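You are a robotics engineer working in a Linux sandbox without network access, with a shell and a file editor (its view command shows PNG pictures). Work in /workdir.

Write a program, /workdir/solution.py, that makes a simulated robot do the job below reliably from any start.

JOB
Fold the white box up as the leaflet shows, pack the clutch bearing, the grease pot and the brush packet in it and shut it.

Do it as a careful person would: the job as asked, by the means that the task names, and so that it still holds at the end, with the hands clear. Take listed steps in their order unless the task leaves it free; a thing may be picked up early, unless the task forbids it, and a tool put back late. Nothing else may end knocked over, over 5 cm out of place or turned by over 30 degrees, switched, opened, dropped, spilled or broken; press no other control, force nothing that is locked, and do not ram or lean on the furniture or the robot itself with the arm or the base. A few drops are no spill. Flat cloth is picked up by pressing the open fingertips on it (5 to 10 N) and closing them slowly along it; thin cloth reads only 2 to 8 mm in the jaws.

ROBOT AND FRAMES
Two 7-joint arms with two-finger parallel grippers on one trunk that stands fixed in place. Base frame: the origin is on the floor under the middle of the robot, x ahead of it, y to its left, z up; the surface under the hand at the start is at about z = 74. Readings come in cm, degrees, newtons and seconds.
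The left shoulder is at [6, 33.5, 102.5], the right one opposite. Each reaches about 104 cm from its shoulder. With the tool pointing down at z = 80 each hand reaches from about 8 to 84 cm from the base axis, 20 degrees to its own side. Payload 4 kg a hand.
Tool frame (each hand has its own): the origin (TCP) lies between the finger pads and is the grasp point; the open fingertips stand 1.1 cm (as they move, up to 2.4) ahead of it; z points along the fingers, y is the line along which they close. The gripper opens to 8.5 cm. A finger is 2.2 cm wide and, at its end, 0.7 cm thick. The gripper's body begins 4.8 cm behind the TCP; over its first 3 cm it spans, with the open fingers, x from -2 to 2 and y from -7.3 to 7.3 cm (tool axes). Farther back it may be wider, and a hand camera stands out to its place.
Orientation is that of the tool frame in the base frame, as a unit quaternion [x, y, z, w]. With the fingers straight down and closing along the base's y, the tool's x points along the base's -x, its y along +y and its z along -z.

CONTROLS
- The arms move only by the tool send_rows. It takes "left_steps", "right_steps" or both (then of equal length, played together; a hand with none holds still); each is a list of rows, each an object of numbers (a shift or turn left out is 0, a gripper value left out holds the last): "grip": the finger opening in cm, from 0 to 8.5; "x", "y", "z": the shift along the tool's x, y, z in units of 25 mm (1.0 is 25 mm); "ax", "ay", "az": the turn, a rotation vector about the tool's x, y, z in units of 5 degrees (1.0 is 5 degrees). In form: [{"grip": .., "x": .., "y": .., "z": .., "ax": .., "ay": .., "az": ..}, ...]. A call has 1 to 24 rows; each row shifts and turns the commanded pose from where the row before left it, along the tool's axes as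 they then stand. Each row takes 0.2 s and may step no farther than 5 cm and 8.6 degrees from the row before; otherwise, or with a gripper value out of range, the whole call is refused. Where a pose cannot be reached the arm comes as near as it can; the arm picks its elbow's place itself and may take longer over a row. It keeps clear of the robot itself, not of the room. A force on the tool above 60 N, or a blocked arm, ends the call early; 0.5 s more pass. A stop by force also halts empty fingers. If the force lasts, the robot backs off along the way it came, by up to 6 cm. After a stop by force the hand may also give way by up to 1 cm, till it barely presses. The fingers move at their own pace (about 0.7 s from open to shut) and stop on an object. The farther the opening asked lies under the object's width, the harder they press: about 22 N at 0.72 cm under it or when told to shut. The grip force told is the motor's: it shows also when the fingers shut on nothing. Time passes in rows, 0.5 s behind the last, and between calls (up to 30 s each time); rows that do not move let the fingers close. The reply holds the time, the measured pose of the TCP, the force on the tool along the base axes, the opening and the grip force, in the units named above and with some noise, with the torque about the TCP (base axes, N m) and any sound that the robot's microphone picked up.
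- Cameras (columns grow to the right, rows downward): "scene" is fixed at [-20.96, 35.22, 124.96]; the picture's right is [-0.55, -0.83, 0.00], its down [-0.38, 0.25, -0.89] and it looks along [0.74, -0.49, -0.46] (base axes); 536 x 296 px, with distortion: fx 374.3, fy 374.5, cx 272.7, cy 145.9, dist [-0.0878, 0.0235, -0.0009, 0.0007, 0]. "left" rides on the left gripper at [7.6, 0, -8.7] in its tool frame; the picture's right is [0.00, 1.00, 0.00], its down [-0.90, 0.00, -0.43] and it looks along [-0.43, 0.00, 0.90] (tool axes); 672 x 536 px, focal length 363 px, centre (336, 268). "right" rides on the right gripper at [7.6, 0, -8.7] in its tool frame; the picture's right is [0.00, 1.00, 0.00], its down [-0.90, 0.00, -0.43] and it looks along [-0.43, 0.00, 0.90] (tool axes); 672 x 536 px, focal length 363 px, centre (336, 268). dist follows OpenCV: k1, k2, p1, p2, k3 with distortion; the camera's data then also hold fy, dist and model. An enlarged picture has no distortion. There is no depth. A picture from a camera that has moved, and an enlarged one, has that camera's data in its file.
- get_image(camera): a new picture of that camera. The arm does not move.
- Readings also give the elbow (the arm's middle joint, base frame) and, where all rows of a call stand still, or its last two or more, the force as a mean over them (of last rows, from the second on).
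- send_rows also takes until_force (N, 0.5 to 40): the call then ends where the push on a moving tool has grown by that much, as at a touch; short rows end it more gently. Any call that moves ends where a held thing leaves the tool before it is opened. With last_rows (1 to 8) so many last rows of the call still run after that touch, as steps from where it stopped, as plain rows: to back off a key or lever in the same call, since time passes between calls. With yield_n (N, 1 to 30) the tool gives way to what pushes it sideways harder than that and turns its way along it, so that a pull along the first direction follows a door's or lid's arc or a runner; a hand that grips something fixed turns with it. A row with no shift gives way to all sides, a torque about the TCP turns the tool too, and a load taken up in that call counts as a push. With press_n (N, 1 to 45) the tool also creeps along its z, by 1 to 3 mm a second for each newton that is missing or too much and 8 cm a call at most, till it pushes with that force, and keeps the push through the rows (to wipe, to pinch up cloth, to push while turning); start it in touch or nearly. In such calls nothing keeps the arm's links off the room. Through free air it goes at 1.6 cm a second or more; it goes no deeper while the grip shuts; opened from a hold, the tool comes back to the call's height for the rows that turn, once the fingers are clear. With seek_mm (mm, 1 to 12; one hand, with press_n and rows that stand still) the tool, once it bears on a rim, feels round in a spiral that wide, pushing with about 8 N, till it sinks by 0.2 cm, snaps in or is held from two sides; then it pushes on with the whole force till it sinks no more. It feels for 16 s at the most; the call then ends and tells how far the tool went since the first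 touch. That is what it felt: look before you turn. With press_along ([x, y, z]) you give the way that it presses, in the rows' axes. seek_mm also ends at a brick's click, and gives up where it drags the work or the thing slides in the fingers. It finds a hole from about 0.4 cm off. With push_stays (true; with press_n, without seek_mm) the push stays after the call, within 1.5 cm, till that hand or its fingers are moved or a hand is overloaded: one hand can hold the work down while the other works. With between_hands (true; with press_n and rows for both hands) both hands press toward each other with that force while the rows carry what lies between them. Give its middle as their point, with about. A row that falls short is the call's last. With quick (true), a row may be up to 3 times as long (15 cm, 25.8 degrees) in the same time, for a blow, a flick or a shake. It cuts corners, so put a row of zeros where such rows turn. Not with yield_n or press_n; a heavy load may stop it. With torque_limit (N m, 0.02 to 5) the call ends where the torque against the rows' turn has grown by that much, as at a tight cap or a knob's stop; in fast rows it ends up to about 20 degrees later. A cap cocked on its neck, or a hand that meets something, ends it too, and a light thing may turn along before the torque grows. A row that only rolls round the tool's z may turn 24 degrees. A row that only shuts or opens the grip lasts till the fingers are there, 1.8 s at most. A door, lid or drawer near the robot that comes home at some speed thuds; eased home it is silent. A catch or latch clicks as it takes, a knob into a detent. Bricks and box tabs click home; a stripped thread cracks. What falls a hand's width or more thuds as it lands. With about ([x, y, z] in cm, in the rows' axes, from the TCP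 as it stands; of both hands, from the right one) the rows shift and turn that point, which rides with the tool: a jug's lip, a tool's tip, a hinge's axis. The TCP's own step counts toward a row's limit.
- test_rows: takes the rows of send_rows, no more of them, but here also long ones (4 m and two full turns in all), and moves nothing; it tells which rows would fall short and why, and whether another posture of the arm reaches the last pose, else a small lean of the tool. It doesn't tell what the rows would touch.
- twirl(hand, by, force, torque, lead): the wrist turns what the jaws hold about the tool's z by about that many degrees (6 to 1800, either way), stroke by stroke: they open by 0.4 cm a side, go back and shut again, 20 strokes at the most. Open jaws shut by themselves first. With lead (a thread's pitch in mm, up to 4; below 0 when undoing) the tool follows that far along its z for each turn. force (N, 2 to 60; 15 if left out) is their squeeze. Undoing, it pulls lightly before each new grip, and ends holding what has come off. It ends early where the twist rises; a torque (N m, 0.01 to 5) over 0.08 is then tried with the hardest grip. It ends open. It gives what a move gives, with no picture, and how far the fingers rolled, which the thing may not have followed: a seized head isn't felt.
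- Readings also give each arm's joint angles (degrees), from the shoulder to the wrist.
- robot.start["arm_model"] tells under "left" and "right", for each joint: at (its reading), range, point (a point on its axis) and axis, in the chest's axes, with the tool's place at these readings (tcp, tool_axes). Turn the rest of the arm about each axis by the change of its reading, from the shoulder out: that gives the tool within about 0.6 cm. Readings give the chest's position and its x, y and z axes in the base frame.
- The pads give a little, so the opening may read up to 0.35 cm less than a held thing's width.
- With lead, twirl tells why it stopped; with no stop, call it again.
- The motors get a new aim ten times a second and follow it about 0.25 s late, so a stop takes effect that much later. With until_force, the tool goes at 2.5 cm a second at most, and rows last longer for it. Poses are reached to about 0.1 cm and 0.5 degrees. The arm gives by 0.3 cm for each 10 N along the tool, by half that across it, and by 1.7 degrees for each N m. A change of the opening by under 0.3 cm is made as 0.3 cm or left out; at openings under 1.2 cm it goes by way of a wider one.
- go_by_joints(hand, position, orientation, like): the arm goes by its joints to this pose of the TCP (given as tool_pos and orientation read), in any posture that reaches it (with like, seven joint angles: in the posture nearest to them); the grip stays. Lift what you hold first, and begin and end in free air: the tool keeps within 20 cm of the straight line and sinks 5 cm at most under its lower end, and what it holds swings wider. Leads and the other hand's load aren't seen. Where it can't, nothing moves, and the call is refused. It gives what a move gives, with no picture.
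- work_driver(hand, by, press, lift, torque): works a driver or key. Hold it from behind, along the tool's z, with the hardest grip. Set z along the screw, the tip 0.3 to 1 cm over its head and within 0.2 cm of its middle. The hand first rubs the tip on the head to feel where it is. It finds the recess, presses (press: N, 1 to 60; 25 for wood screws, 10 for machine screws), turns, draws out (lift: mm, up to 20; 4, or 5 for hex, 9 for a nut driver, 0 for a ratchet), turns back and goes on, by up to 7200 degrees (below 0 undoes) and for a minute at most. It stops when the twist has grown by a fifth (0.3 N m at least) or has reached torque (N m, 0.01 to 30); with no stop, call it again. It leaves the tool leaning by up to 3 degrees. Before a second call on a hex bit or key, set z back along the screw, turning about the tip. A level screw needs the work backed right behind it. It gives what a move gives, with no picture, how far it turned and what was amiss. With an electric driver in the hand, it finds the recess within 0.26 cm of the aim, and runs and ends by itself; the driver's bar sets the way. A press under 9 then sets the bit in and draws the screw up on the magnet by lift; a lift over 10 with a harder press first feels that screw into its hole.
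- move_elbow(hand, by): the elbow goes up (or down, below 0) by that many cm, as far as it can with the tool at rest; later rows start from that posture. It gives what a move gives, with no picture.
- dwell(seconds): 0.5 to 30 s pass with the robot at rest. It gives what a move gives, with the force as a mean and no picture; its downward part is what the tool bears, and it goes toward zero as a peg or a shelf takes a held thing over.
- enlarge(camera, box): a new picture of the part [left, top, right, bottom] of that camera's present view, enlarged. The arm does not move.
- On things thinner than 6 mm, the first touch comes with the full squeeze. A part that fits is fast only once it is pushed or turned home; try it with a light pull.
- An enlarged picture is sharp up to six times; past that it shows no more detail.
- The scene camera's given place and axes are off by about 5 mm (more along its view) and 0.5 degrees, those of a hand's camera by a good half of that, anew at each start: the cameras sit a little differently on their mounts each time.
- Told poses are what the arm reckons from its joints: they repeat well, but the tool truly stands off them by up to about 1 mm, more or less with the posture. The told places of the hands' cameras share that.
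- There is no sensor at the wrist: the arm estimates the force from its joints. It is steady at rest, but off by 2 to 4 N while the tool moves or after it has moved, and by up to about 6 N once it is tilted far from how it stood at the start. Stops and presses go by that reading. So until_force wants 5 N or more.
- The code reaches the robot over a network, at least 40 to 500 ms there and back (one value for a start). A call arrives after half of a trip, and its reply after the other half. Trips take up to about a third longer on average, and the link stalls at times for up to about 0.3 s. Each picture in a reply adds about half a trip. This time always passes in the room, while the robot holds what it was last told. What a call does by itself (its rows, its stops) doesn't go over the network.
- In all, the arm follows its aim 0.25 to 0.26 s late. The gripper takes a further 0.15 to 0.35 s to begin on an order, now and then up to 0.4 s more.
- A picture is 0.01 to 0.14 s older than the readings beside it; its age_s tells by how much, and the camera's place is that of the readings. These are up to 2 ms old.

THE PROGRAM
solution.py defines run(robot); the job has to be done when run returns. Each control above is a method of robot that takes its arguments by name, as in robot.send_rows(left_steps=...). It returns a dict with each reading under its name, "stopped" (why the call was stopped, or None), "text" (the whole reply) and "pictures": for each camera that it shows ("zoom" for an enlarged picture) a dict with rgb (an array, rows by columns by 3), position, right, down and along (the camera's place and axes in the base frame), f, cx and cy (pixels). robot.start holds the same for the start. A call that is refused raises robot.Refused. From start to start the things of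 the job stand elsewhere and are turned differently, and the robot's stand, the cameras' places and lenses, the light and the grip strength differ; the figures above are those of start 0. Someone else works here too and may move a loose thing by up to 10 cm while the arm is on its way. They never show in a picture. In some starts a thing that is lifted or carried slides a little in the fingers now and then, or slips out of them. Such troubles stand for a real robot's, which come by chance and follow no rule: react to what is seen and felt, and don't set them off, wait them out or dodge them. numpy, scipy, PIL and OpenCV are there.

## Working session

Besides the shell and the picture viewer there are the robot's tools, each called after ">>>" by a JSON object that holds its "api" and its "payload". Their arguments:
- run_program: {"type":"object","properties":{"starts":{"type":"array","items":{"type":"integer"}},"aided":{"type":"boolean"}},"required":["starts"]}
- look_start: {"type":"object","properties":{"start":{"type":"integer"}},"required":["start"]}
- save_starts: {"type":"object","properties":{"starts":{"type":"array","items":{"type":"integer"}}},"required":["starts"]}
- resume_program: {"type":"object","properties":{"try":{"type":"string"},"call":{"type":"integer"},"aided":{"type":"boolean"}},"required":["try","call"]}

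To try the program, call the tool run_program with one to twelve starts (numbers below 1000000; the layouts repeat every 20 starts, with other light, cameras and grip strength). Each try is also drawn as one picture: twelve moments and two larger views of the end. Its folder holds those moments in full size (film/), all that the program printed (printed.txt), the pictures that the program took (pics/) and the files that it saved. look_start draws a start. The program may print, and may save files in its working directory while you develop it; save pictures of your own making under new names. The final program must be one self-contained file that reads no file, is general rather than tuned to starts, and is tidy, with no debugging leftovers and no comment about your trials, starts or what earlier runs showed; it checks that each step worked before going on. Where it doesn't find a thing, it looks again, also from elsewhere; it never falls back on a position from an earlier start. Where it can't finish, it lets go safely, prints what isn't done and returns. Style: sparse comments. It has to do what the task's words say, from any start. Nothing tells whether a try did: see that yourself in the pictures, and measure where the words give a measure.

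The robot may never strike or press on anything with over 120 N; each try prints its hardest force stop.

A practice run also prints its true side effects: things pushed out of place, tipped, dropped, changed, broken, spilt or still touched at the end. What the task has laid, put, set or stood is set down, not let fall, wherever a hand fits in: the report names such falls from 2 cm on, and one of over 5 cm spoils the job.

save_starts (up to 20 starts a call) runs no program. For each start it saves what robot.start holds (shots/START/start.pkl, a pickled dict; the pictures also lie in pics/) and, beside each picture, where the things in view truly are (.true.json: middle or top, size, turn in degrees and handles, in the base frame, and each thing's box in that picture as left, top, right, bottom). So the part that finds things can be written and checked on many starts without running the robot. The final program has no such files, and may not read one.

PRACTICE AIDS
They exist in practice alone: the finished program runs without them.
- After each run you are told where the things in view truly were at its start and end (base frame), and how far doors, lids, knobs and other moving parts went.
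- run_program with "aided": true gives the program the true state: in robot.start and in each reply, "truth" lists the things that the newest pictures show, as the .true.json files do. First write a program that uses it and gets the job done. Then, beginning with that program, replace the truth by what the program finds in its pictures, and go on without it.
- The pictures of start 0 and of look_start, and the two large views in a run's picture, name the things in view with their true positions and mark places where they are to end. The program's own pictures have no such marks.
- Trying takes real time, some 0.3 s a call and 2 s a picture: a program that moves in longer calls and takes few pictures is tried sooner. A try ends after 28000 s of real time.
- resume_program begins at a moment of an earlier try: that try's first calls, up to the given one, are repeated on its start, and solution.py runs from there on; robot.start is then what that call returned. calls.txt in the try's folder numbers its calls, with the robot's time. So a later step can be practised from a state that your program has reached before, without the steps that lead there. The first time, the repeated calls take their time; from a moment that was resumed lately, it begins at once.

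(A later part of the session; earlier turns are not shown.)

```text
truly, parts that move: white box right side turns from 90 (shut) to 0 (open) degrees: 0 at the start, 0 to 150.5 on the way, 89.1 at the end; white box right front ear turns from 90 (shut) to 0 (open) degrees: -0 at the start, -44.7 to 145.7 on the way, 89.5 at the end; white box right back ear turns from 90 (shut) to 0 (open) degrees: 0 at the start, -44.7 to 147.9 on the way, 90 at the end; white box front wall turns from 90 (shut) to 0 (open) degrees: -0 at the start, -0 to 90.6 on the way, 89.4 at the end; white box wall top turns from 90 (shut) to 0 (open) degrees: 0 at the start, 0 to 98 on the way, 81.3 at the end; white box back wall turns from 90 (shut) to 0 (open) degrees: -0 at the start, -0.2 to 90.6 on the way, 90.6 at the end; white box inner wall turns from 90 (shut) to 0 (open) degrees: 0 at the start, 0 to 109 on the way, 97.6 at the end; white box left back ear turns from 90 (shut) to 0 (open) degrees: 0 at the start, -59.7 to 147.3 on the way, 90 at the end
The box is folded, packed and shut.

start 271006: the program ran to its end; ended at 635 s after 310 calls; force stops 0; side effects: none; picture: runs/073_start271006/film.png
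truly, at the start (base frame, cm): white box middle [47.5, -25.3, 74.1], turned -83.0 degrees; clutch bearing middle [37.9, -0.4, 74.9], turned -84.0 degrees; white box inside top [47.6, -25.3, 74.3], turned -83.0 degrees; grease pot middle [47.3, -2.1, 74.9], turned 101.0 degrees; brush packet middle [56.1, 2.4, 74.9], turned -34.0 degrees; white box right side middle [48.7, -35.0, 74.1], turned to 0.0 degrees (shut 90.0, open 0.0); white box right front ear middle [38.3, -36.3, 74.1], turned to -0.0 degrees (shut 90.0, open 0.0); white box front wall middle [37.3, -26.6, 74.1], turned to -0.0 degrees (shut 90.0, open 0.0); white box wall top middle [34.9, -26.9, 74.1], turned to 0.0 degrees (shut 90.0, open 0.0); white box inner wall middle [32.5, -27.2, 74.1], turned to 0.0 degrees (shut 90.0, open 0.0); white box right back ear middle [58.8, -33.6, 74.1], turned to 0.0 degrees (shut 90.0, open 0.0); white box back wall middle [57.7, -24.0, 74.1], turned to -0.0 degrees (shut 90.0, open 0.0); white box left side middle [46.2, -15.6, 74.1], turned to 0.0 degrees (shut 90.0, open 0.0); white box left front ear middle [35.9, -16.9, 74.1], turned to -0.0 degrees (shut 90.0, open 0.0); white box left back ear middle [56.4, -14.3, 74.1], turned to 0.0 degrees (shut 90.0, open 0.0); white box right lid wing middle [68.7, -31.4, 74.1], turned to 0.0 degrees (shut 90.0, open 0.0)
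truly, at the end (base frame, cm): white box inside top [39.2, 1.8, 74.3], turned -89.0 degrees; white box left lid wing middle [39.2, 9.1, 76.6], turned to 87.3 degrees (shut 90.0, open 0.0); white box left side middle [39.0, 9.5, 76.3], turned to 89.5 degrees (shut 90.0, open 0.0); white box right lid wing middle [39.3, -5.5, 76.6], turned to 87.3 degrees (shut 90.0, open 0.0); white box right side middle [39.1, -5.9, 76.3], turned to 89.4 degrees (shut 90.0, open 0.0); white box lid middle [39.5, 1.8, 78.2], turned to 90.6 degrees (shut 90.0, open 0.0); white box back wall middle [47.2, 1.9, 76.3], turned to 90.6 degrees (shut 90.0, open 0.0); white box wall top middle [31.2, 1.7, 78.4], turned to 81.8 degrees (shut 90.0, open 0.0); white box lid flap middle [32.2, 1.8, 76.4], turned to 100.4 degrees (shut 90.0, open 0.0); white box inner wall middle [31.6, 1.7, 76.4], turned to 97.1 degrees (shut 90.0, open 0.0); white box front wall middle [30.9, 1.7, 76.3], turned to 89.4 degrees (shut 90.0, open 0.0); red t-shirt middle [64.1, 33.0, 79.3], its own corners (two of the hem, then the upper outer ends) [[73.5, 30.2, 74.2], [68.7, 32.1, 74.1], [73.9, 41.1, 75.3], [71.9, 37.7, 74.4]], the middle of its top edge [61.6, 32.7, 83.3], 11% lying open
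truly, parts that move: white box right side turns from 90 (shut) to 0 (open) degrees: 0 at the start, 0 to 156.2 on the way, 89.4 at the end; white box right front ear turns from 90 (shut) to 0 (open) degrees: -0 at the start, -64.6 to 147.8 on the way, 89.5 at the end; white box front wall turns from 90 (shut) to 0 (open) degrees: -0 at the start, -0 to 90.6 on the way, 89.4 at the end; white box wall top turns from 90 (shut) to 0 (open) degrees: 0 at the start, 0 to 98.4 on the way, 81.8 at the end; white box inner wall turns from 90 (shut) to 0 (open) degrees: 0 at the start, 0 to 108.9 on the way, 97.1 at the end; white box right back ear turns from 90 (shut) to 0 (open) degrees: 0 at the start, -64.5 to 148.7 on the way, 90 at the end; white box back wall turns from 90 (shut) to 0 (open) degrees: -0 at the start, -0.3 to 90.6 on the way, 90.6 at the end; white box left side turns from 90 (shut) to 0 (open) degrees: 0 at the start, 0 to 153.5 on the way, 89.5 at the end
Trying to raise the front wall: the front wall did not come up.
The box is folded, packed and shut.

start 282107: the program ran to its end; ended at 594 s after 292 calls; force stops 0; side effects: none; picture: runs/073_start282107/film.png
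truly, at the start (base frame, cm): white box middle [47.4, -0.3, 74.1], turned -91.0 degrees; clutch bearing middle [38.8, 20.5, 74.9], turned -108.0 degrees; white box inside top [47.6, -0.3, 74.3], turned -91.0 degrees; grease pot middle [46.3, 19.7, 74.9], turned 86.0 degrees; brush packet middle [54.8, 24.9, 74.9], turned -33.0 degrees; white box front wall middle [37.1, 0.0, 74.1], turned to -0.0 degrees (shut 90.0, open 0.0); white box wall top middle [34.7, 0.0, 74.1], turned to 0.0 degrees (shut 90.0, open 0.0); white box right front ear middle [36.7, -9.8, 74.1], turned to -0.0 degrees (shut 90.0, open 0.0); white box inner wall middle [32.3, 0.1, 74.1], turned to 0.0 degrees (shut 90.0, open 0.0); white box right side middle [47.2, -10.1, 74.1], turned to 0.0 degrees (shut 90.0, open 0.0); white box left front ear middle [37.2, 9.7, 74.1], turned to -0.0 degrees (shut 90.0, open 0.0); white box left side middle [47.6, 9.5, 74.1], turned to 0.0 degrees (shut 90.0, open 0.0); white box back wall middle [57.7, -0.5, 74.1], turned to -0.0 degrees (shut 90.0, open 0.0); white box right back ear middle [57.4, -10.3, 74.1], turned to 0.0 degrees (shut 90.0, open 0.0); red t-shirt middle [64.1, 52.9, 79.3], its own corners (two of the hem, then the upper outer ends) [[73.6, 50.2, 74.2], [68.7, 52.0, 74.1], [73.9, 61.1, 75.3], [71.9, 57.7, 74.4]], the middle of its top edge [61.6, 52.7, 83.3], 11% lying open; white box left back ear middle [57.8, 9.2, 74.1], turned to 0.0 degrees (shut 90.0, open 0.0)
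truly, at the end (base frame, cm): white box inside top [39.9, 10.7, 74.3], turned -88.0 degrees; white box left lid wing middle [39.7, 17.9, 76.6], turned to 87.2 degrees (shut 90.0, open 0.0); white box left side middle [39.5, 18.3, 76.3], turned to 89.1 degrees (shut 90.0, open 0.0); white box right lid wing middle [40.1, 3.4, 76.6], turned to 87.4 degrees (shut 90.0, open 0.0); white box right side middle [39.9, 3.0, 76.3], turned to 89.9 degrees (shut 90.0, open 0.0); white box lid middle [40.2, 10.7, 78.2], turned to 90.7 degrees (shut 90.0, open 0.0); white box back wall middle [47.8, 10.9, 76.3], turned to 90.6 degrees (shut 90.0, open 0.0); white box wall top middle [31.9, 10.4, 78.4], turned to 81.7 degrees (shut 90.0, open 0.0); white box lid flap middle [32.8, 10.5, 76.4], turned to 98.6 degrees (shut 90.0, open 0.0); white box inner wall middle [32.2, 10.5, 76.4], turned to 97.2 degrees (shut 90.0, open 0.0); white box front wall middle [31.5, 10.4, 76.3], turned to 89.4 degrees (shut 90.0, open 0.0); red t-shirt middle [64.1, 52.9, 79.3], its own corners (two of the hem, then the upper outer ends) [[73.6, 50.2, 74.2], [68.7, 52.0, 74.1], [73.9, 61.1, 75.3], [71.9, 57.7, 74.4]], the middle of its top edge [61.6, 52.7, 83.3], 11% lying open; box leaflet middle [64.4, -38.0, 87.3], turned -91.0 degrees
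truly, parts that move: white box front wall turns from 90 (shut) to 0 (open) degrees: -0 at the start, -0 to 90.5 on the way, 89.4 at the end; white box wall top turns from 90 (shut) to 0 (open) degrees: 0 at the start, 0 to 98.1 on the way, 81.7 at the end; white box right front ear turns from 90 (shut) to 0 (open) degrees: -0 at the start, -61.3 to 147.6 on the way, 89.5 at the end; white box inner wall turns from 90 (shut) to 0 (open) degrees: 0 at the start, 0 to 109 on the way, 97.2 at the end; white box right side turns from 90 (shut) to 0 (open) degrees: 0 at the start, 0 to 155.1 on the way, 89.9 at the end; white box left front ear turns from 90 (shut) to 0 (open) degrees: -0 at the start, -57.9 to 147.1 on the way, 89.5 at the end; white box left side turns from 90 (shut) to 0 (open) degrees: 0 at the start, 0 to 154.1 on the way, 89.1 at the end; white box back wall turns from 90 (shut) to 0 (open) degrees: -0 at the start, -0.2 to 90.7 on the way, 90.6 at the end
The box is folded, packed and shut.

start 293208: the program ran to its end; ended at 630 s after 321 calls; force stops 0; side effects: none; picture: runs/073_start293208/film.png
truly, at the start (base frame, cm): white box middle [42.1, -10.0, 74.1], turned -59.0 degrees; clutch bearing middle [33.3, 11.1, 74.9], turned -103.0 degrees; white box inside top [42.3, -9.9, 74.3], turned -59.0 degrees; grease pot middle [41.3, 14.5, 74.9], turned 82.0 degrees; brush packet middle [48.2, 13.5, 74.9], turned 6.0 degrees; white box right side middle [47.1, -18.4, 74.1], turned to 0.0 degrees (shut 90.0, open 0.0); white box right back ear middle [55.9, -13.1, 74.1], turned to 0.0 degrees (shut 90.0, open 0.0); white box right front ear middle [38.1, -23.7, 74.1], turned to -0.0 degrees (shut 90.0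, open 0.0); white box back wall middle [51.0, -4.7, 74.1], turned to -0.0 degrees (shut 90.0, open 0.0); white box front wall middle [33.3, -15.2, 74.1], turned to -0.0 degrees (shut 90.0, open 0.0); white box right lid wing middle [64.1, -7.1, 74.1], turned to 0.0 degrees (shut 90.0, open 0.0); white box wall top middle [31.2, -16.5, 74.1], turned to 0.0 degrees (shut 90.0, open 0.0); red t-shirt middle [59.1, 42.9, 79.3], its own corners (two of the hem, then the upper outer ends) [[68.6, 40.2, 74.2], [63.7, 42.0, 74.1], [68.9, 51.1, 75.3], [66.9, 47.7, 74.4]], the middle of its top edge [56.6, 42.7, 83.3], 11% lying open; white box inner wall middle [29.2, -17.7, 74.1], turned to 0.0 degrees (shut 90.0, open 0.0); white box lid middle [59.3, 0.3, 74.1], turned to 0.0 degrees (shut 90.0, open 0.0); white box left side middle [37.1, -1.6, 74.1], turned to 0.0 degrees (shut 90.0, open 0.0)
truly, at the end (base frame, cm): white box right lid wing middle [39.8, -5.5, 76.6], turned to 87.3 degrees (shut 90.0, open 0.0); white box right side middle [39.6, -5.9, 76.3], turned to 89.6 degrees (shut 90.0, open 0.0); white box left lid wing middle [39.5, 9.0, 76.6], turned to 87.2 degrees (shut 90.0, open 0.0); white box left side middle [39.3, 9.4, 76.3], turned to 89.2 degrees (shut 90.0, open 0.0); white box lid middle [39.9, 1.8, 78.2], turned to 90.5 degrees (shut 90.0, open 0.0); white box wall top middle [31.6, 1.6, 78.4], turned to 81.2 degrees (shut 90.0, open 0.0); white box back wall middle [47.6, 1.9, 76.3], turned to 90.6 degrees (shut 90.0, open 0.0); white box lid flap middle [32.6, 1.6, 76.4], turned to 99.2 degrees (shut 90.0, open 0.0); white box inner wall middle [32.0, 1.6, 76.4], turned to 97.7 degrees (shut 90.0, open 0.0); white box front wall middle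 [31.3, 1.6, 76.3], turned to 89.4 degrees (shut 90.0, open 0.0); red t-shirt middle [59.1, 42.9, 79.3], its own corners (two of the hem, then the upper outer ends) [[68.6, 40.2, 74.2], [63.7, 42.0, 74.1], [68.9, 51.1, 75.3], [66.9, 47.7, 74.4]], the middle of its top edge [56.6, 42.7, 83.3], 11% lying open; box leaflet middle [63.6, -46.8, 87.3], turned -85.0 degrees
truly, parts that move: white box right side turns from 90 (shut) to 0 (open) degrees: 0 at the start, 0 to 155.7 on the way, 89.6 at the end; white box right back ear turns from 90 (shut) to 0 (open) degrees: 0 at the start, -63.1 to 146.7 on the way, 90 at the end; white box right front ear turns from 90 (shut) to 0 (open) degrees: -0 at the start, -63.2 to 144.7 on the way, 89.5 at the end; white box back wall turns from 90 (shut) to 0 (open) degrees: -0 at the start, -0.3 to 90.7 on the way, 90.6 at the end; white box front wall turns from 90 (shut) to 0 (open) degrees: -0 at the start, -0 to 90.6 on the way, 89.4 at the end; white box right lid wing turns from 90 (shut) to 0 (open) degrees: 0 at the start, 0 to 101.1 on the way, 87.3 at the end; white box wall top turns from 90 (shut) to 0 (open) degrees: 0 at the start, 0 to 98 on the way, 81.2 at the end; white box inner wall turns from 90 (shut) to 0 (open) degrees: 0 at the start, 0 to 108.9 on the way, 97.7 at the end
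Trying to pack the things: stopped in row 6 (left hand): the held thing left the tool.
The box is folded, packed and shut.

start 304309: the program ran to its end; ended at 587 s after 290 calls; force stops 0; side effects: none; picture: runs/073_start304309/film.png
truly, at the start (base frame, cm): white box middle [44.1, -13.1, 74.1], turned -102.0 degrees; clutch bearing middle [37.6, 9.2, 74.9], turned -110.0 degrees; white box inside top [44.3, -13.1, 74.3], turned -102.0 degrees; grease pot middle [45.7, 2.5, 74.9], turned 78.0 degrees; brush packet middle [54.4, 2.5, 74.9], turned -6.0 degrees; white box right back ear middle [52.1, -24.7, 74.1], turned to 0.0 degrees (shut 90.0, open 0.0); white box right lid wing middle [62.2, -25.9, 74.1], turned to 0.0 degrees (shut 90.0, open 0.0); box leaflet middle [67.2, -52.2, 87.3], turned -82.0 degrees; white box right side middle [42.1, -22.6, 74.1], turned to 0.0 degrees (shut 90.0, open 0.0); white box back wall middle [54.2, -15.2, 74.1], turned to -0.0 degrees (shut 90.0, open 0.0); white box lid middle [63.7, -17.2, 74.1], turned to 0.0 degrees (shut 90.0, open 0.0); white box lid flap middle [72.8, -19.1, 74.1], turned to 0.0 degrees (shut 90.0, open 0.0); white box right front ear middle [31.9, -20.5, 74.1], turned to -0.0 degrees (shut 90.0, open 0.0); white box left front ear middle [35.9, -1.4, 74.1], turned to -0.0 degrees (shut 90.0, open 0.0); white box left side middle [46.1, -3.5, 74.1], turned to 0.0 degrees (shut 90.0, open 0.0); white box left lid wing middle [65.8, -8.6, 74.1], turned to 0.0 degrees (shut 90.0, open 0.0)
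truly, at the end (base frame, cm): white box inside top [39.6, 2.2, 74.3], turned -90.0 degrees; white box left lid wing middle [39.6, 9.5, 76.6], turned to 87.3 degrees (shut 90.0, open 0.0); white box left side middle [39.4, 9.9, 76.3], turned to 89.4 degrees (shut 90.0, open 0.0); white box right lid wing middle [39.7, -5.1, 76.6], turned to 87.3 degrees (shut 90.0, open 0.0); white box right side middle [39.5, -5.5, 76.3], turned to 89.5 degrees (shut 90.0, open 0.0); white box lid middle [39.9, 2.2, 78.2], turned to 90.3 degrees (shut 90.0, open 0.0); white box wall top middle [31.6, 2.1, 78.4], turned to 81.8 degrees (shut 90.0, open 0.0); white box back wall middle [47.6, 2.2, 76.3], turned to 90.6 degrees (shut 90.0, open 0.0); white box lid flap middle [32.6, 2.1, 76.5], turned to 99.6 degrees (shut 90.0, open 0.0); white box inner wall middle [32.0, 2.1, 76.4], turned to 97.1 degrees (shut 90.0, open 0.0); white box front wall middle [31.2, 2.1, 76.3], turned to 89.4 degrees (shut 90.0, open 0.0); red t-shirt middle [64.1, 38.0, 79.3], its own corners (two of the hem, then the upper outer ends) [[73.5, 35.2, 74.2], [68.7, 37.1, 74.1], [73.9, 46.1, 75.3], [71.9, 42.7, 74.4]], the middle of its top edge [61.6, 37.7, 83.3], 11% lying open
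truly, parts that move: white box right back ear turns from 90 (shut) to 0 (open) degrees: 0 at the start, -60.6 to 147 on the way, 90 at the end; white box right lid wing turns from 90 (shut) to 0 (open) degrees: 0 at the start, 0 to 109.6 on the way, 87.3 at the end; white box right side turns from 90 (shut) to 0 (open) degrees: 0 at the start, 0 to 155 on the way, 89.5 at the end; white box back wall turns from 90 (shut) to 0 (open) degrees: -0 at the start, -0.3 to 90.6 on the way, 90.6 at the end; white box lid turns from 90 (shut) to 0 (open) degrees: 0 at the start, -11 to 90.3 on the way, 90.3 at the end; white box lid flap turns from 90 (shut) to 0 (open) degrees: 0 at the start, 0 to 167.5 on the way, 99.6 at the end; white box right front ear turns from 90 (shut) to 0 (open) degrees: -0 at the start, -60.6 to 147.1 on the way, 89.5 at the end; white box left front ear turns from 90 (shut) to 0 (open) degrees: -0 at the start, -68.1 to 146.5 on the way, 89.5 at the end
The box is folded, packed and shut.
```

```bash
cd /workdir && cp solution.py dev/final_073.py && rm -rf dev/src_073 && cp -r src dev/src_073 && cat dev/packed.py && python3 dev/packed.py 073
```

```text
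from PIL import Image, ImageDraw
import glob, sys
D=sorted(glob.glob('runs/%s_*'%sys.argv[1]))
W=Image.new('RGB',(280*6,223*2))
for i,d in enumerate(D):
    P=sorted(glob.glob(d+'/pics/*.png'))
    k=len(P)-1
    while 'right' in P[k]: k-=2
    m=Image.open(P[k]).resize((280,223)); ImageDraw.Draw(m).text((4,4),d[5:],fill='yellow')
    W.paste(m,(280*(i%6),223*(i//6)))
W.save('/tmp/m.png')
```

View /workdir/runs/073_start293208/film.png

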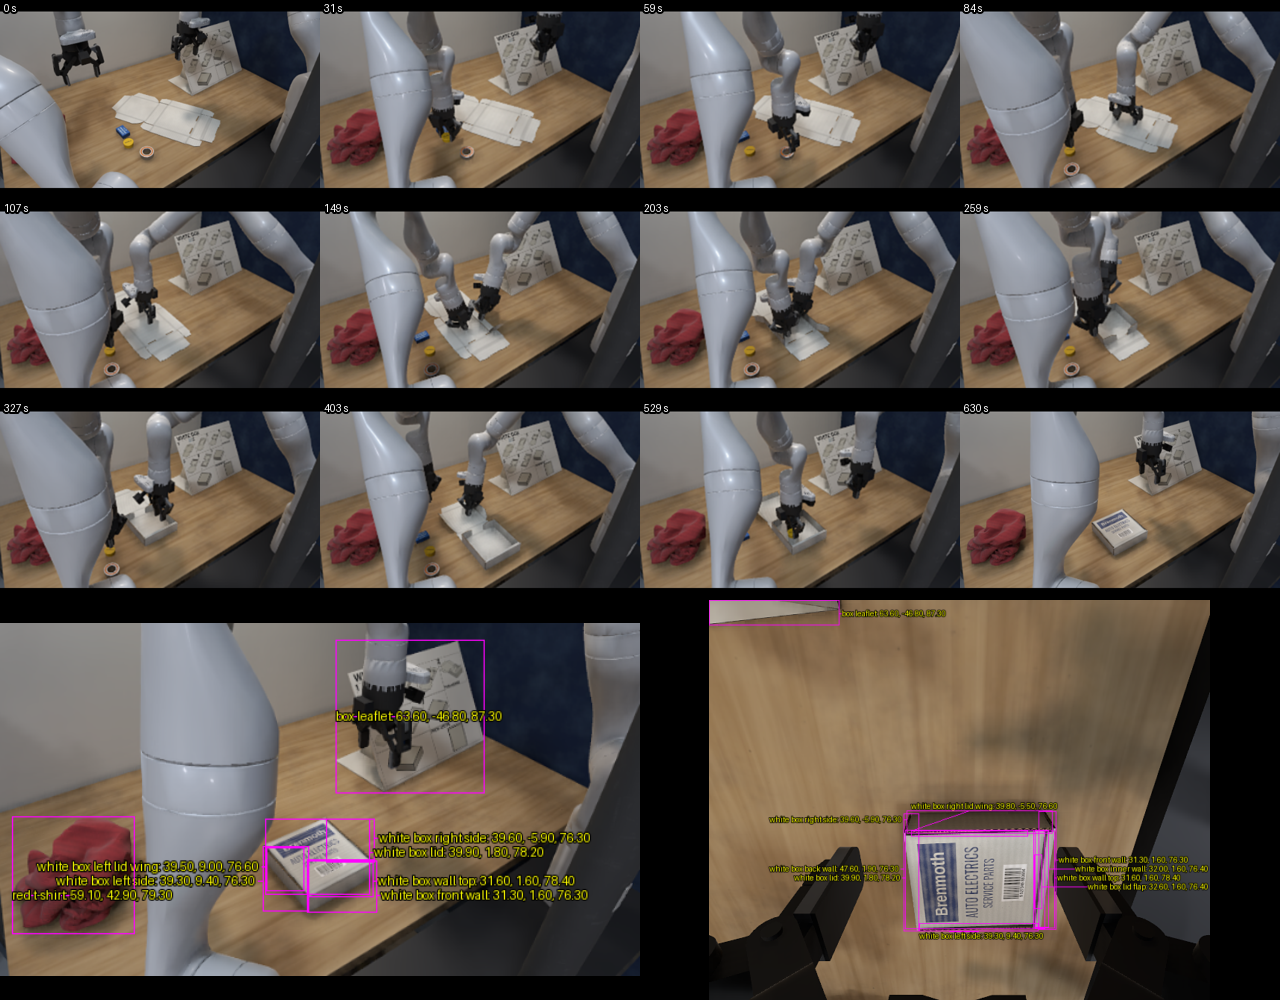

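View /tmp/m.png

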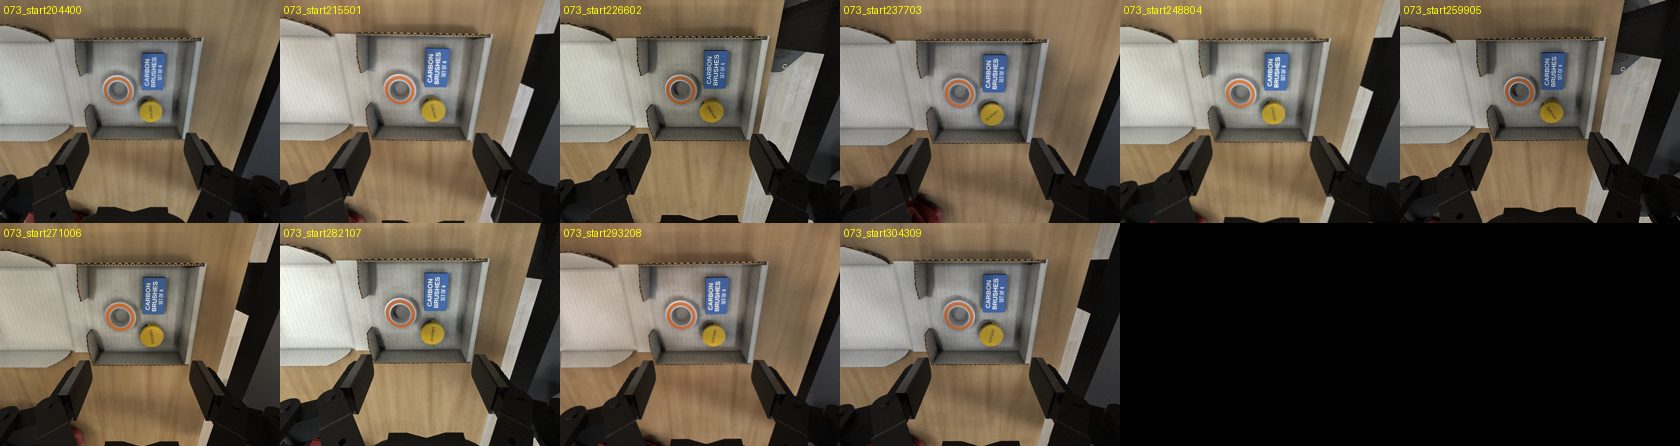

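```bash
cd /workdir && grep -n -i -B3 -A3 "left the tool" runs/073_start293208/calls.txt | tail -40 | cut -c1-260; echo; for d in runs/073_*; do echo "$d: $(tr '\n' '|' < $d/printed.txt)"; done; cmp solution.py dev/final_073.py && echo same; grep -n '#' solution.py
```

```text
runs/073_start204400: Trying to find the blank and make room round it: the clutch bearing is not in the fingers.|The box is folded, packed and shut.|
runs/073_start215501: Trying to find the blank and make room round it: the clutch bearing is not in the fingers.|The box is folded, packed and shut.|
runs/073_start226602: The box is folded, packed and shut.|
runs/073_start237703: Trying to raise the front wall: the front wall did not come up.|The box is folded, packed and shut.|
runs/073_start248804: The box is folded, packed and shut.|
runs/073_start259905: The box is folded, packed and shut.|
runs/073_start271006: Trying to raise the front wall: the front wall did not come up.|The box is folded, packed and shut.|
runs/073_start282107: The box is folded, packed and shut.|
runs/073_start293208: Trying to pack the things: stopped in row 6 (left hand): the held thing left the tool.|The box is folded, packed and shut.|
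runs/073_start304309: The box is folded, packed and shut.|
same
138:            # Card that slides over the pads is no lost load: go on from there.
196:# The blank as the leaflet draws it, in cm from the middle of its floor: u toward the lid, v to the left.
197:# Each panel: the panel it hangs on, a point of its crease, the way it lies from there, its outline.
246:        # A standing wall is dim and takes on much of the table's colour.
404:# Fingertip poses in the box's frame: x toward the lid, y toward the own hand, z up from the table.
471:    # Looking
547:        # The hands need room on both sides of the box, and a strip of table before its front.
553:    # Small moves
615:    # Carrying
713:            # The card creeps under the fingertips and turns only while it slides, so both way and turn are made longer.
762:    # Folding
879:            # An inner wall that is bent already lies too flat to push on; the near finger raises the front wall instead.
949:    # Packing and shutting
```

>>> {"api": "run_program", "payload": {"starts": [315410,326511,337612,348713,359814,370915,382016,393117,404218,415319]}}

```text
start 315410: the program ran to its end; ended at 802 s after 336 calls; force stops 0; side effects: none; picture: runs/074_start315410/film.png
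truly, at the start (base frame, cm): white box middle [36.8, -16.1, 74.1], turned -65.0 degrees; clutch bearing middle [33.6, 8.7, 74.9], turned -105.0 degrees; white box inside top [37.0, -16.1, 74.3], turned -65.0 degrees; grease pot middle [40.6, 6.0, 74.9], turned 90.0 degrees; brush packet middle [47.3, 7.8, 74.9], turned 18.0 degrees; red t-shirt middle [59.1, 37.9, 79.3], its own corners (two of the hem, then the upper outer ends) [[68.5, 35.2, 74.2], [63.7, 37.1, 74.1], [68.9, 46.1, 75.3], [66.9, 42.7, 74.4]], the middle of its top edge [56.6, 37.7, 83.3], 11% lying open; white box left lid wing middle [51.5, 0.5, 74.1], turned to 0.0 degrees (shut 90.0, open 0.0); white box right side middle [41.0, -25.0, 74.1], turned to 0.0 degrees (shut 90.0, open 0.0); white box back wall middle [46.1, -11.7, 74.1], turned to -0.0 degrees (shut 90.0, open 0.0); white box right back ear middle [50.2, -20.6, 74.1], turned to 0.0 degrees (shut 90.0, open 0.0); white box front wall middle [27.5, -20.5, 74.1], turned to -0.0 degrees (shut 90.0, open 0.0); white box right front ear middle [31.5, -29.4, 74.1], turned to -0.0 degrees (shut 90.0, open 0.0); white box left side middle [32.7, -7.3, 74.1], turned to 0.0 degrees (shut 90.0, open 0.0); white box left back ear middle [41.9, -3.0, 74.1], turned to 0.0 degrees (shut 90.0, open 0.0); white box wall top middle [25.3, -21.5, 74.1], turned to 0.0 degrees (shut 90.0, open 0.0); white box lid middle [55.0, -7.6, 74.1], turned to 0.0 degrees (shut 90.0, open 0.0)
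truly, at the end (base frame, cm): white box middle [39.4, 2.1, 74.1], turned -90.0 degrees; white box left lid wing middle [39.6, 9.3, 76.7], turned to 87.3 degrees (shut 90.0, open 0.0); white box left side middle [39.4, 9.7, 76.3], turned to 89.7 degrees (shut 90.0, open 0.0); white box right lid wing middle [39.6, -5.2, 76.7], turned to 87.2 degrees (shut 90.0, open 0.0); white box right side middle [39.4, -5.6, 76.3], turned to 89.2 degrees (shut 90.0, open 0.0); white box lid middle [39.8, 2.1, 78.3], turned to 90.1 degrees (shut 90.0, open 0.0); white box back wall middle [47.5, 2.1, 76.3], turned to 90.6 degrees (shut 90.0, open 0.0); white box wall top middle [31.5, 2.1, 78.4], turned to 81.4 degrees (shut 90.0, open 0.0); white box lid flap middle [32.5, 2.1, 76.5], turned to 99.2 degrees (shut 90.0, open 0.0); white box inner wall middle [31.9, 2.1, 76.4], turned to 97.5 degrees (shut 90.0, open 0.0); white box front wall middle [31.2, 2.1, 76.3], turned to 89.4 degrees (shut 90.0, open 0.0); red t-shirt middle [59.1, 37.9, 79.3], its own corners (two of the hem, then the upper outer ends) [[68.5, 35.2, 74.2], [63.7, 37.1, 74.1], [68.9, 46.1, 75.3], [66.9, 42.7, 74.4]], the middle of its top edge [56.6, 37.7, 83.3], 11% lying open; box leaflet middle [58.6, -51.8, 87.3], turned -93.0 degrees
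truly, parts that move: white box left lid wing turns from 90 (shut) to 0 (open) degrees: 0 at the start, 0 to 96.5 on the way, 87.3 at the end; white box right side turns from 90 (shut) to 0 (open) degrees: 0 at the start, 0 to 154.1 on the way, 89.2 at the end; white box back wall turns from 90 (shut) to 0 (open) degrees: -0 at the start, -0.1 to 90.6 on the way, 90.6 at the end; white box right back ear turns from 90 (shut) to 0 (open) degrees: 0 at the start, -57.9 to 147 on the way, 90 at the end; white box front wall turns from 90 (shut) to 0 (open) degrees: -0 at the start, -0 to 90.4 on the way, 89.4 at the end; white box right front ear turns from 90 (shut) to 0 (open) degrees: -0 at the start, -57.9 to 146.5 on the way, 89.5 at the end; white box left side turns from 90 (shut) to 0 (open) degrees: 0 at the start, 0 to 156.3 on the way, 89.7 at the end; white box left back ear turns from 90 (shut) to 0 (open) degrees: 0 at the start, -65 to 148.1 on the way, 90 at the end
Trying to stand a side up: the fingertip rode over the edge.
Trying to raise the front wall: the front wall did not come up.
The box is folded, packed and shut.

start 326511: the program ran to its end; ended at 582 s after 290 calls; force stops 0; side effects: none; picture: runs/074_start326511/film.png
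truly, at the start (base frame, cm): white box middle [42.0, -14.3, 74.1], turned -87.0 degrees; clutch bearing middle [32.0, 7.1, 74.9], turned -94.0 degrees; white box inside top [42.1, -14.3, 74.3], turned -87.0 degrees; grease pot middle [41.0, 11.0, 74.9], turned 93.0 degrees; brush packet middle [50.4, 7.7, 74.9], turned 14.0 degrees; white box right back ear middle [52.7, -23.5, 74.1], turned to 0.0 degrees (shut 90.0, open 0.0); white box right side middle [42.5, -24.1, 74.1], turned to 0.0 degrees (shut 90.0, open 0.0); white box back wall middle [52.2, -13.7, 74.1], turned to -0.0 degrees (shut 90.0, open 0.0); white box right lid wing middle [62.7, -22.0, 74.1], turned to 0.0 degrees (shut 90.0, open 0.0); red t-shirt middle [59.1, 42.9, 79.3], its own corners (two of the hem, then the upper outer ends) [[68.5, 40.2, 74.2], [63.7, 42.1, 74.1], [68.9, 51.1, 75.3], [66.9, 47.7, 74.4]], the middle of its top edge [56.6, 42.7, 83.3], 11% lying open; white box lid middle [61.9, -13.2, 74.1], turned to 0.0 degrees (shut 90.0, open 0.0); white box left back ear middle [51.6, -4.0, 74.1], turned to 0.0 degrees (shut 90.0, open 0.0); white box right front ear middle [32.1, -24.7, 74.1], turned to -0.0 degrees (shut 90.0, open 0.0); white box left side middle [41.4, -4.6, 74.1], turned to 0.0 degrees (shut 90.0, open 0.0); white box front wall middle [31.7, -14.9, 74.1], turned to -0.0 degrees (shut 90.0, open 0.0); white box left lid wing middle [61.7, -4.4, 74.1], turned to 0.0 degrees (shut 90.0, open 0.0)
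truly, at the end (base frame, cm): white box inside top [39.6, 1.1, 74.3], turned -89.0 degrees; white box right lid wing middle [39.8, -6.1, 76.6], turned to 87.2 degrees (shut 90.0, open 0.0); white box right side middle [39.5, -6.5, 76.3], turned to 89.1 degrees (shut 90.0, open 0.0); white box left lid wing middle [39.6, 8.4, 76.6], turned to 87.3 degrees (shut 90.0, open 0.0); white box left side middle [39.4, 8.8, 76.3], turned to 89.4 degrees (shut 90.0, open 0.0); white box lid middle [39.9, 1.1, 78.2], turned to 90.8 degrees (shut 90.0, open 0.0); white box wall top middle [31.6, 1.0, 78.4], turned to 81.6 degrees (shut 90.0, open 0.0); white box back wall middle [47.6, 1.2, 76.3], turned to 90.6 degrees (shut 90.0, open 0.0); white box lid flap middle [32.6, 1.1, 76.3], turned to 98.4 degrees (shut 90.0, open 0.0); white box inner wall middle [32.0, 1.1, 76.4], turned to 97.3 degrees (shut 90.0, open 0.0); white box front wall middle [31.3, 1.0, 76.3], turned to 89.4 degrees (shut 90.0, open 0.0); red t-shirt middle [59.1, 42.9, 79.3], its own corners (two of the hem, then the upper outer ends) [[68.5, 40.2, 74.2], [63.7, 42.1, 74.1], [68.9, 51.1, 75.3], [66.9, 47.7, 74.4]], the middle of its top edge [56.6, 42.7, 83.3], 11% lying open; box leaflet middle [63.3, -46.8, 87.3], turned -79.0 degrees
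truly, parts that move: white box right back ear turns from 90 (shut) to 0 (open) degrees: 0 at the start, -55.5 to 146.9 on the way, 90 at the end; white box right side turns from 90 (shut) to 0 (open) degrees: 0 at the start, 0 to 153.4 on the way, 89.1 at the end; white box back wall turns from 90 (shut) to 0 (open) degrees: -0 at the start, -0.5 to 90.6 on the way, 90.6 at the end; white box right lid wing turns from 90 (shut) to 0 (open) degrees: 0 at the start, 0 to 100.2 on the way, 87.2 at the end; white box lid turns from 90 (shut) to 0 (open) degrees: 0 at the start, -19.3 to 90.8 on the way, 90.8 at the end; white box left back ear turns from 90 (shut) to 0 (open) degrees: 0 at the start, -56.9 to 147.5 on the way, 90 at the end; white box right front ear turns from 90 (shut) to 0 (open) degrees: -0 at the start, -55.5 to 146 on the way, 89.5 at the end; white box left side turns from 90 (shut) to 0 (open) degrees: 0 at the start, 0 to 153.8 on the way, 89.4 at the end
The box is folded, packed and shut.

start 337612: the program ran to its end; ended at 583 s after 300 calls; force stops 0; side effects: none; picture: runs/074_start337612/film.png
truly, at the start (base frame, cm): white box middle [50.3, -3.6, 74.1], turned -108.0 degrees; clutch bearing middle [42.9, 15.4, 74.9], turned -118.0 degrees; white box inside top [50.4, -3.6, 74.3], turned -108.0 degrees; grease pot middle [50.7, 15.9, 74.9], turned 67.0 degrees; brush packet middle [58.0, 12.7, 74.9], turned 4.0 degrees; white box right side middle [47.3, -12.9, 74.1], turned to 0.0 degrees (shut 90.0, open 0.0); white box right front ear middle [37.4, -9.7, 74.1], turned to -0.0 degrees (shut 90.0, open 0.0); white box front wall middle [40.5, -0.5, 74.1], turned to -0.0 degrees (shut 90.0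, open 0.0); white box wall top middle [38.2, 0.2, 74.1], turned to 0.0 degrees (shut 90.0, open 0.0); white box inner wall middle [35.9, 1.0, 74.1], turned to 0.0 degrees (shut 90.0, open 0.0); white box left front ear middle [43.2, 8.9, 74.1], turned to -0.0 degrees (shut 90.0, open 0.0); white box right back ear middle [57.1, -15.9, 74.1], turned to 0.0 degrees (shut 90.0, open 0.0); white box back wall middle [60.1, -6.7, 74.1], turned to -0.0 degrees (shut 90.0, open 0.0); white box left side middle [53.2, 5.7, 74.1], turned to 0.0 degrees (shut 90.0, open 0.0); red t-shirt middle [69.1, 48.0, 79.3], its own corners (two of the hem, then the upper outer ends) [[78.5, 45.2, 74.2], [73.7, 47.1, 74.1], [78.9, 56.1, 75.3], [76.9, 52.7, 74.4]], the middle of its top edge [66.6, 47.7, 83.3], 11% lying open; white box left back ear middle [62.9, 2.6, 74.1], turned to 0.0 degrees (shut 90.0, open 0.0)
truly, at the end (base frame, cm): white box middle [39.5, 4.3, 74.1], turned -90.0 degrees; white box inside top [39.7, 4.3, 74.3], turned -90.0 degrees; white box right lid wing middle [39.6, -3.0, 76.7], turned to 87.4 degrees (shut 90.0, open 0.0); white box right side middle [39.5, -3.4, 76.3], turned to 89.8 degrees (shut 90.0, open 0.0); white box left lid wing middle [39.7, 11.5, 76.7], turned to 87.4 degrees (shut 90.0, open 0.0); white box left side middle [39.5, 11.9, 76.3], turned to 89.8 degrees (shut 90.0, open 0.0); white box lid middle [40.0, 4.3, 78.3], turned to 89.7 degrees (shut 90.0, open 0.0); white box wall top middle [31.7, 4.3, 78.4], turned to 80.8 degrees (shut 90.0, open 0.0); white box back wall middle [47.6, 4.2, 76.3], turned to 90.6 degrees (shut 90.0, open 0.0); white box lid flap middle [32.6, 4.3, 76.6], turned to 98.4 degrees (shut 90.0, open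 0.0); white box inner wall middle [32.0, 4.3, 76.4], turned to 98.1 degrees (shut 90.0, open 0.0); white box front wall middle [31.3, 4.3, 76.3], turned to 89.4 degrees (shut 90.0, open 0.0); red t-shirt middle [69.1, 48.0, 79.3], its own corners (two of the hem, then the upper outer ends) [[78.5, 45.2, 74.2], [73.7, 47.1, 74.1], [78.9, 56.1, 75.3], [76.9, 52.7, 74.4]], the middle of its top edge [66.6, 47.7, 83.3], 11% lying open
truly, parts that move: white box right side turns from 90 (shut) to 0 (open) degrees: 0 at the start, 0 to 153.5 on the way, 89.8 at the end; white box right front ear turns from 90 (shut) to 0 (open) degrees: -0 at the start, -55.6 to 146.3 on the way, 89.5 at the end; white box front wall turns from 90 (shut) to 0 (open) degrees: -0 at the start, -0 to 90.6 on the way, 89.4 at the end; white box wall top turns from 90 (shut) to 0 (open) degrees: 0 at the start, 0 to 98.1 on the way, 80.8 at the end; white box inner wall turns from 90 (shut) to 0 (open) degrees: 0 at the start, 0 to 109.3 on the way, 98.1 at the end; white box left front ear turns from 90 (shut) to 0 (open) degrees: -0 at the start, -52.7 to 145.1 on the way, 89.5 at the end; white box right back ear turns from 90 (shut) to 0 (open) degrees: 0 at the start, -55.6 to 148.5 on the way, 90 at the end; white box back wall turns from 90 (shut) to 0 (open) degrees: -0 at the start, -0.4 to 90.6 on the way, 90.6 at the end
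The box is folded, packed and shut.

start 348713: the program ran to its end; ended at 667 s after 307 calls; force stops 0; side effects: none; picture: runs/074_start348713/film.png
truly, at the start (base frame, cm): white box middle [37.2, -10.8, 74.1], turned -95.0 degrees; clutch bearing middle [34.0, 13.2, 74.9], turned -80.0 degrees; white box inside top [37.3, -10.8, 74.3], turned -95.0 degrees; grease pot middle [44.4, 8.0, 74.9], turned 117.0 degrees; brush packet middle [52.4, 15.0, 74.9], turned 19.0 degrees; white box lid middle [57.1, -12.4, 74.1], turned to 0.0 degrees (shut 90.0, open 0.0); white box back wall middle [47.4, -11.6, 74.1], turned to -0.0 degrees (shut 90.0, open 0.0); white box right lid wing middle [56.6, -21.2, 74.1], turned to 0.0 degrees (shut 90.0, open 0.0); white box right back ear middle [46.5, -21.3, 74.1], turned to 0.0 degrees (shut 90.0, open 0.0); red t-shirt middle [59.1, 42.9, 79.3], its own corners (two of the hem, then the upper outer ends) [[68.5, 40.2, 74.2], [63.7, 42.1, 74.1], [68.9, 51.1, 75.3], [66.9, 47.7, 74.4]], the middle of its top edge [56.6, 42.7, 83.3], 11% lying open; white box left lid wing middle [58.1, -3.7, 74.1], turned to 0.0 degrees (shut 90.0, open 0.0); white box left back ear middle [48.1, -1.9, 74.1], turned to 0.0 degrees (shut 90.0, open 0.0); white box lid flap middle [66.4, -13.2, 74.1], turned to 0.0 degrees (shut 90.0, open 0.0); white box right side middle [36.3, -20.5, 74.1], turned to 0.0 degrees (shut 90.0, open 0.0); white box left side middle [38.0, -1.0, 74.1], turned to 0.0 degrees (shut 90.0, open 0.0); box leaflet middle [58.6, -48.0, 87.3], turned -94.0 degrees
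truly, at the end (base frame, cm): white box inside top [39.5, 0.8, 74.3], turned -88.0 degrees; white box right lid wing middle [39.8, -6.4, 76.5], turned to 87.4 degrees (shut 90.0, open 0.0); white box right side middle [39.6, -6.8, 76.3], turned to 89.9 degrees (shut 90.0, open 0.0); white box left lid wing middle [39.3, 8.1, 76.5], turned to 87.3 degrees (shut 90.0, open 0.0); white box left side middle [39.1, 8.5, 76.3], turned to 89.4 degrees (shut 90.0, open 0.0); white box lid middle [39.8, 0.9, 78.1], turned to 91.3 degrees (shut 90.0, open 0.0); white box wall top middle [31.5, 0.6, 78.4], turned to 80.5 degrees (shut 90.0, open 0.0); white box back wall middle [47.5, 1.1, 76.3], turned to 90.6 degrees (shut 90.0, open 0.0); white box lid flap middle [32.5, 0.6, 76.2], turned to 99.2 degrees (shut 90.0, open 0.0); white box inner wall middle [31.9, 0.6, 76.4], turned to 98.4 degrees (shut 90.0, open 0.0); white box front wall middle [31.1, 0.6, 76.3], turned to 89.4 degrees (shut 90.0, open 0.0); red t-shirt middle [59.1, 42.9, 79.3], its own corners (two of the hem, then the upper outer ends) [[68.5, 40.2, 74.2], [63.7, 42.1, 74.1], [68.9, 51.1, 75.3], [66.9, 47.7, 74.4]], the middle of its top edge [56.6, 42.7, 83.3], 11% lying open; box leaflet middle [58.6, -48.0, 87.3], turned -94.0 degrees
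truly, parts that move: white box lid turns from 90 (shut) to 0 (open) degrees: 0 at the start, -53.3 to 91.3 on the way, 91.3 at the end; white box back wall turns from 90 (shut) to 0 (open) degrees: -0 at the start, -0.3 to 90.7 on the way, 90.6 at the end; white box right lid wing turns from 90 (shut) to 0 (open) degrees: 0 at the start, 0 to 99.8 on the way, 87.4 at the end; white box right back ear turns from 90 (shut) to 0 (open) degrees: 0 at the start, -54.9 to 149.1 on the way, 90 at the end; white box left lid wing turns from 90 (shut) to 0 (open) degrees: 0 at the start, 0 to 94.9 on the way, 87.3 at the end; white box left back ear turns from 90 (shut) to 0 (open) degrees: 0 at the start, -62.7 to 146.6 on the way, 90 at the end; white box lid flap turns from 90 (shut) to 0 (open) degrees: 0 at the start, 0 to 166.5 on the way, 99.2 at the end; white box right side turns from 90 (shut) to 0 (open) degrees: 0 at the start, 0 to 153.2 on the way, 89.9 at the end
Trying to find the blank and make room round it: the clutch bearing is not in the fingers.
The box is folded, packed and shut.

start 359814: the program ran to its end; ended at 601 s after 308 calls; force stops 0; side effects: none; picture: runs/074_start359814/film.png
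truly, at the start (base frame, cm): white box middle [46.1, 0.1, 74.1], turned -92.0 degrees; clutch bearing middle [38.1, 23.7, 74.9], turned -54.0 degrees; white box inside top [46.3, 0.1, 74.3], turned -92.0 degrees; grease pot middle [46.5, 22.3, 74.9], turned 89.0 degrees; brush packet middle [57.1, 21.8, 74.9], turned 11.0 degrees; white box right back ear middle [56.0, -10.0, 74.1], turned to 0.0 degrees (shut 90.0, open 0.0); white box right side middle [45.8, -9.7, 74.1], turned to 0.0 degrees (shut 90.0, open 0.0); white box back wall middle [56.4, -0.2, 74.1], turned to -0.0 degrees (shut 90.0, open 0.0); white box right lid wing middle [66.2, -9.3, 74.1], turned to 0.0 degrees (shut 90.0, open 0.0); white box lid middle [66.1, -0.5, 74.1], turned to 0.0 degrees (shut 90.0, open 0.0); white box right front ear middle [35.4, -9.4, 74.1], turned to -0.0 degrees (shut 90.0, open 0.0); white box front wall middle [35.8, 0.4, 74.1], turned to -0.0 degrees (shut 90.0, open 0.0); box leaflet middle [67.0, -37.5, 87.3], turned -83.0 degrees; white box left back ear middle [56.6, 9.5, 74.1], turned to 0.0 degrees (shut 90.0, open 0.0); red t-shirt middle [64.1, 52.9, 79.3], its own corners (two of the hem, then the upper outer ends) [[73.6, 50.2, 74.2], [68.7, 52.0, 74.1], [73.9, 61.1, 75.3], [71.9, 57.7, 74.4]], the middle of its top edge [61.6, 52.7, 83.3], 11% lying open; white box left side middle [46.4, 9.8, 74.1], turned to 0.0 degrees (shut 90.0, open 0.0)
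truly, at the end (base frame, cm): white box middle [39.6, 11.8, 74.1], turned -92.0 degrees; white box inside top [39.7, 11.8, 74.3], turned -92.0 degrees; white box left lid wing middle [40.0, 19.0, 76.6], turned to 87.3 degrees (shut 90.0, open 0.0); white box right lid wing middle [39.5, 4.5, 76.6], turned to 87.3 degrees (shut 90.0, open 0.0); white box left side middle [39.8, 19.4, 76.3], turned to 89.3 degrees (shut 90.0, open 0.0); white box right side middle [39.3, 4.1, 76.3], turned to 89.7 degrees (shut 90.0, open 0.0); white box lid middle [40.0, 11.8, 78.2], turned to 90.5 degrees (shut 90.0, open 0.0); white box wall top middle [31.7, 12.0, 78.4], turned to 81.5 degrees (shut 90.0, open 0.0); white box back wall middle [47.7, 11.5, 76.3], turned to 90.6 degrees (shut 90.0, open 0.0); white box lid flap middle [32.6, 12.0, 76.4], turned to 97.4 degrees (shut 90.0, open 0.0); white box inner wall middle [32.1, 12.0, 76.4], turned to 97.4 degrees (shut 90.0, open 0.0); white box front wall middle [31.4, 12.1, 76.3], turned to 89.4 degrees (shut 90.0, open 0.0); red t-shirt middle [64.1, 52.9, 79.3], its own corners (two of the hem, then the upper outer ends) [[73.6, 50.2, 74.2], [68.7, 52.0, 74.1], [73.9, 61.1, 75.3], [71.9, 57.7, 74.4]], the middle of its top edge [61.6, 52.7, 83.3], 11% lying open; box leaflet middle [67.0, -37.5, 87.3], turned -83.0 degrees
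truly, parts that move: white box right back ear turns from 90 (shut) to 0 (open) degrees: 0 at the start, -57.3 to 148.1 on the way, 90 at the end; white box right side turns from 90 (shut) to 0 (open) degrees: 0 at the start, 0 to 153.9 on the way, 89.7 at the end; white box back wall turns from 90 (shut) to 0 (open) degrees: -0 at the start, -0.3 to 90.6 on the way, 90.6 at the end; white box right lid wing turns from 90 (shut) to 0 (open) degrees: 0 at the start, 0 to 98.1 on the way, 87.3 at the end; white box lid turns from 90 (shut) to 0 (open) degrees: 0 at the start, -6 to 90.5 on the way, 90.5 at the end; white box right front ear turns from 90 (shut) to 0 (open) degrees: -0 at the start, -57.3 to 146.4 on the way, 89.5 at the end; white box front wall turns from 90 (shut) to 0 (open) degrees: -0 at the start, -0 to 90.6 on the way, 89.4 at the end; white box left back ear turns from 90 (shut) to 0 (open) degrees: 0 at the start, -59.3 to 149.3 on the way, 90 at the end
Trying to pack the things: stopped in row 6 (left hand): the held thing left the tool.
The box is folded, packed and shut.

start 370915: the program ran to its end; ended at 665 s after 320 calls; force stops 0; side effects: none; picture: runs/074_start370915/film.png
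truly, at the start (base frame, cm): white box middle [40.6, -13.5, 74.1], turned -71.0 degrees; clutch bearing middle [38.1, 9.3, 74.9], turned -92.0 degrees; white box inside top [40.8, -13.5, 74.3], turned -71.0 degrees; grease pot middle [45.6, 6.0, 74.9], turned 90.0 degrees; brush packet middle [52.8, 7.4, 74.9], turned -13.0 degrees; red t-shirt middle [64.1, 38.0, 79.3], its own corners (two of the hem, then the upper outer ends) [[73.5, 35.2, 74.2], [68.7, 37.1, 74.1], [73.9, 46.1, 75.3], [71.9, 42.7, 74.4]], the middle of its top edge [61.6, 37.7, 83.3], 11% lying open; white box left lid wing middle [56.9, 1.4, 74.1], turned to 0.0 degrees (shut 90.0, open 0.0); white box right side middle [43.8, -22.8, 74.1], turned to 0.0 degrees (shut 90.0, open 0.0); white box right back ear middle [53.5, -19.4, 74.1], turned to 0.0 degrees (shut 90.0, open 0.0); white box left back ear middle [47.1, -1.0, 74.1], turned to 0.0 degrees (shut 90.0, open 0.0); white box right front ear middle [33.9, -26.2, 74.1], turned to -0.0 degrees (shut 90.0, open 0.0); white box back wall middle [50.3, -10.2, 74.1], turned to -0.0 degrees (shut 90.0, open 0.0); white box right lid wing middle [62.7, -15.2, 74.1], turned to 0.0 degrees (shut 90.0, open 0.0); white box front wall middle [30.9, -16.9, 74.1], turned to -0.0 degrees (shut 90.0, open 0.0); white box left side middle [37.4, -4.3, 74.1], turned to 0.0 degrees (shut 90.0, open 0.0); white box lid middle [59.5, -7.0, 74.1], turned to 0.0 degrees (shut 90.0, open 0.0)
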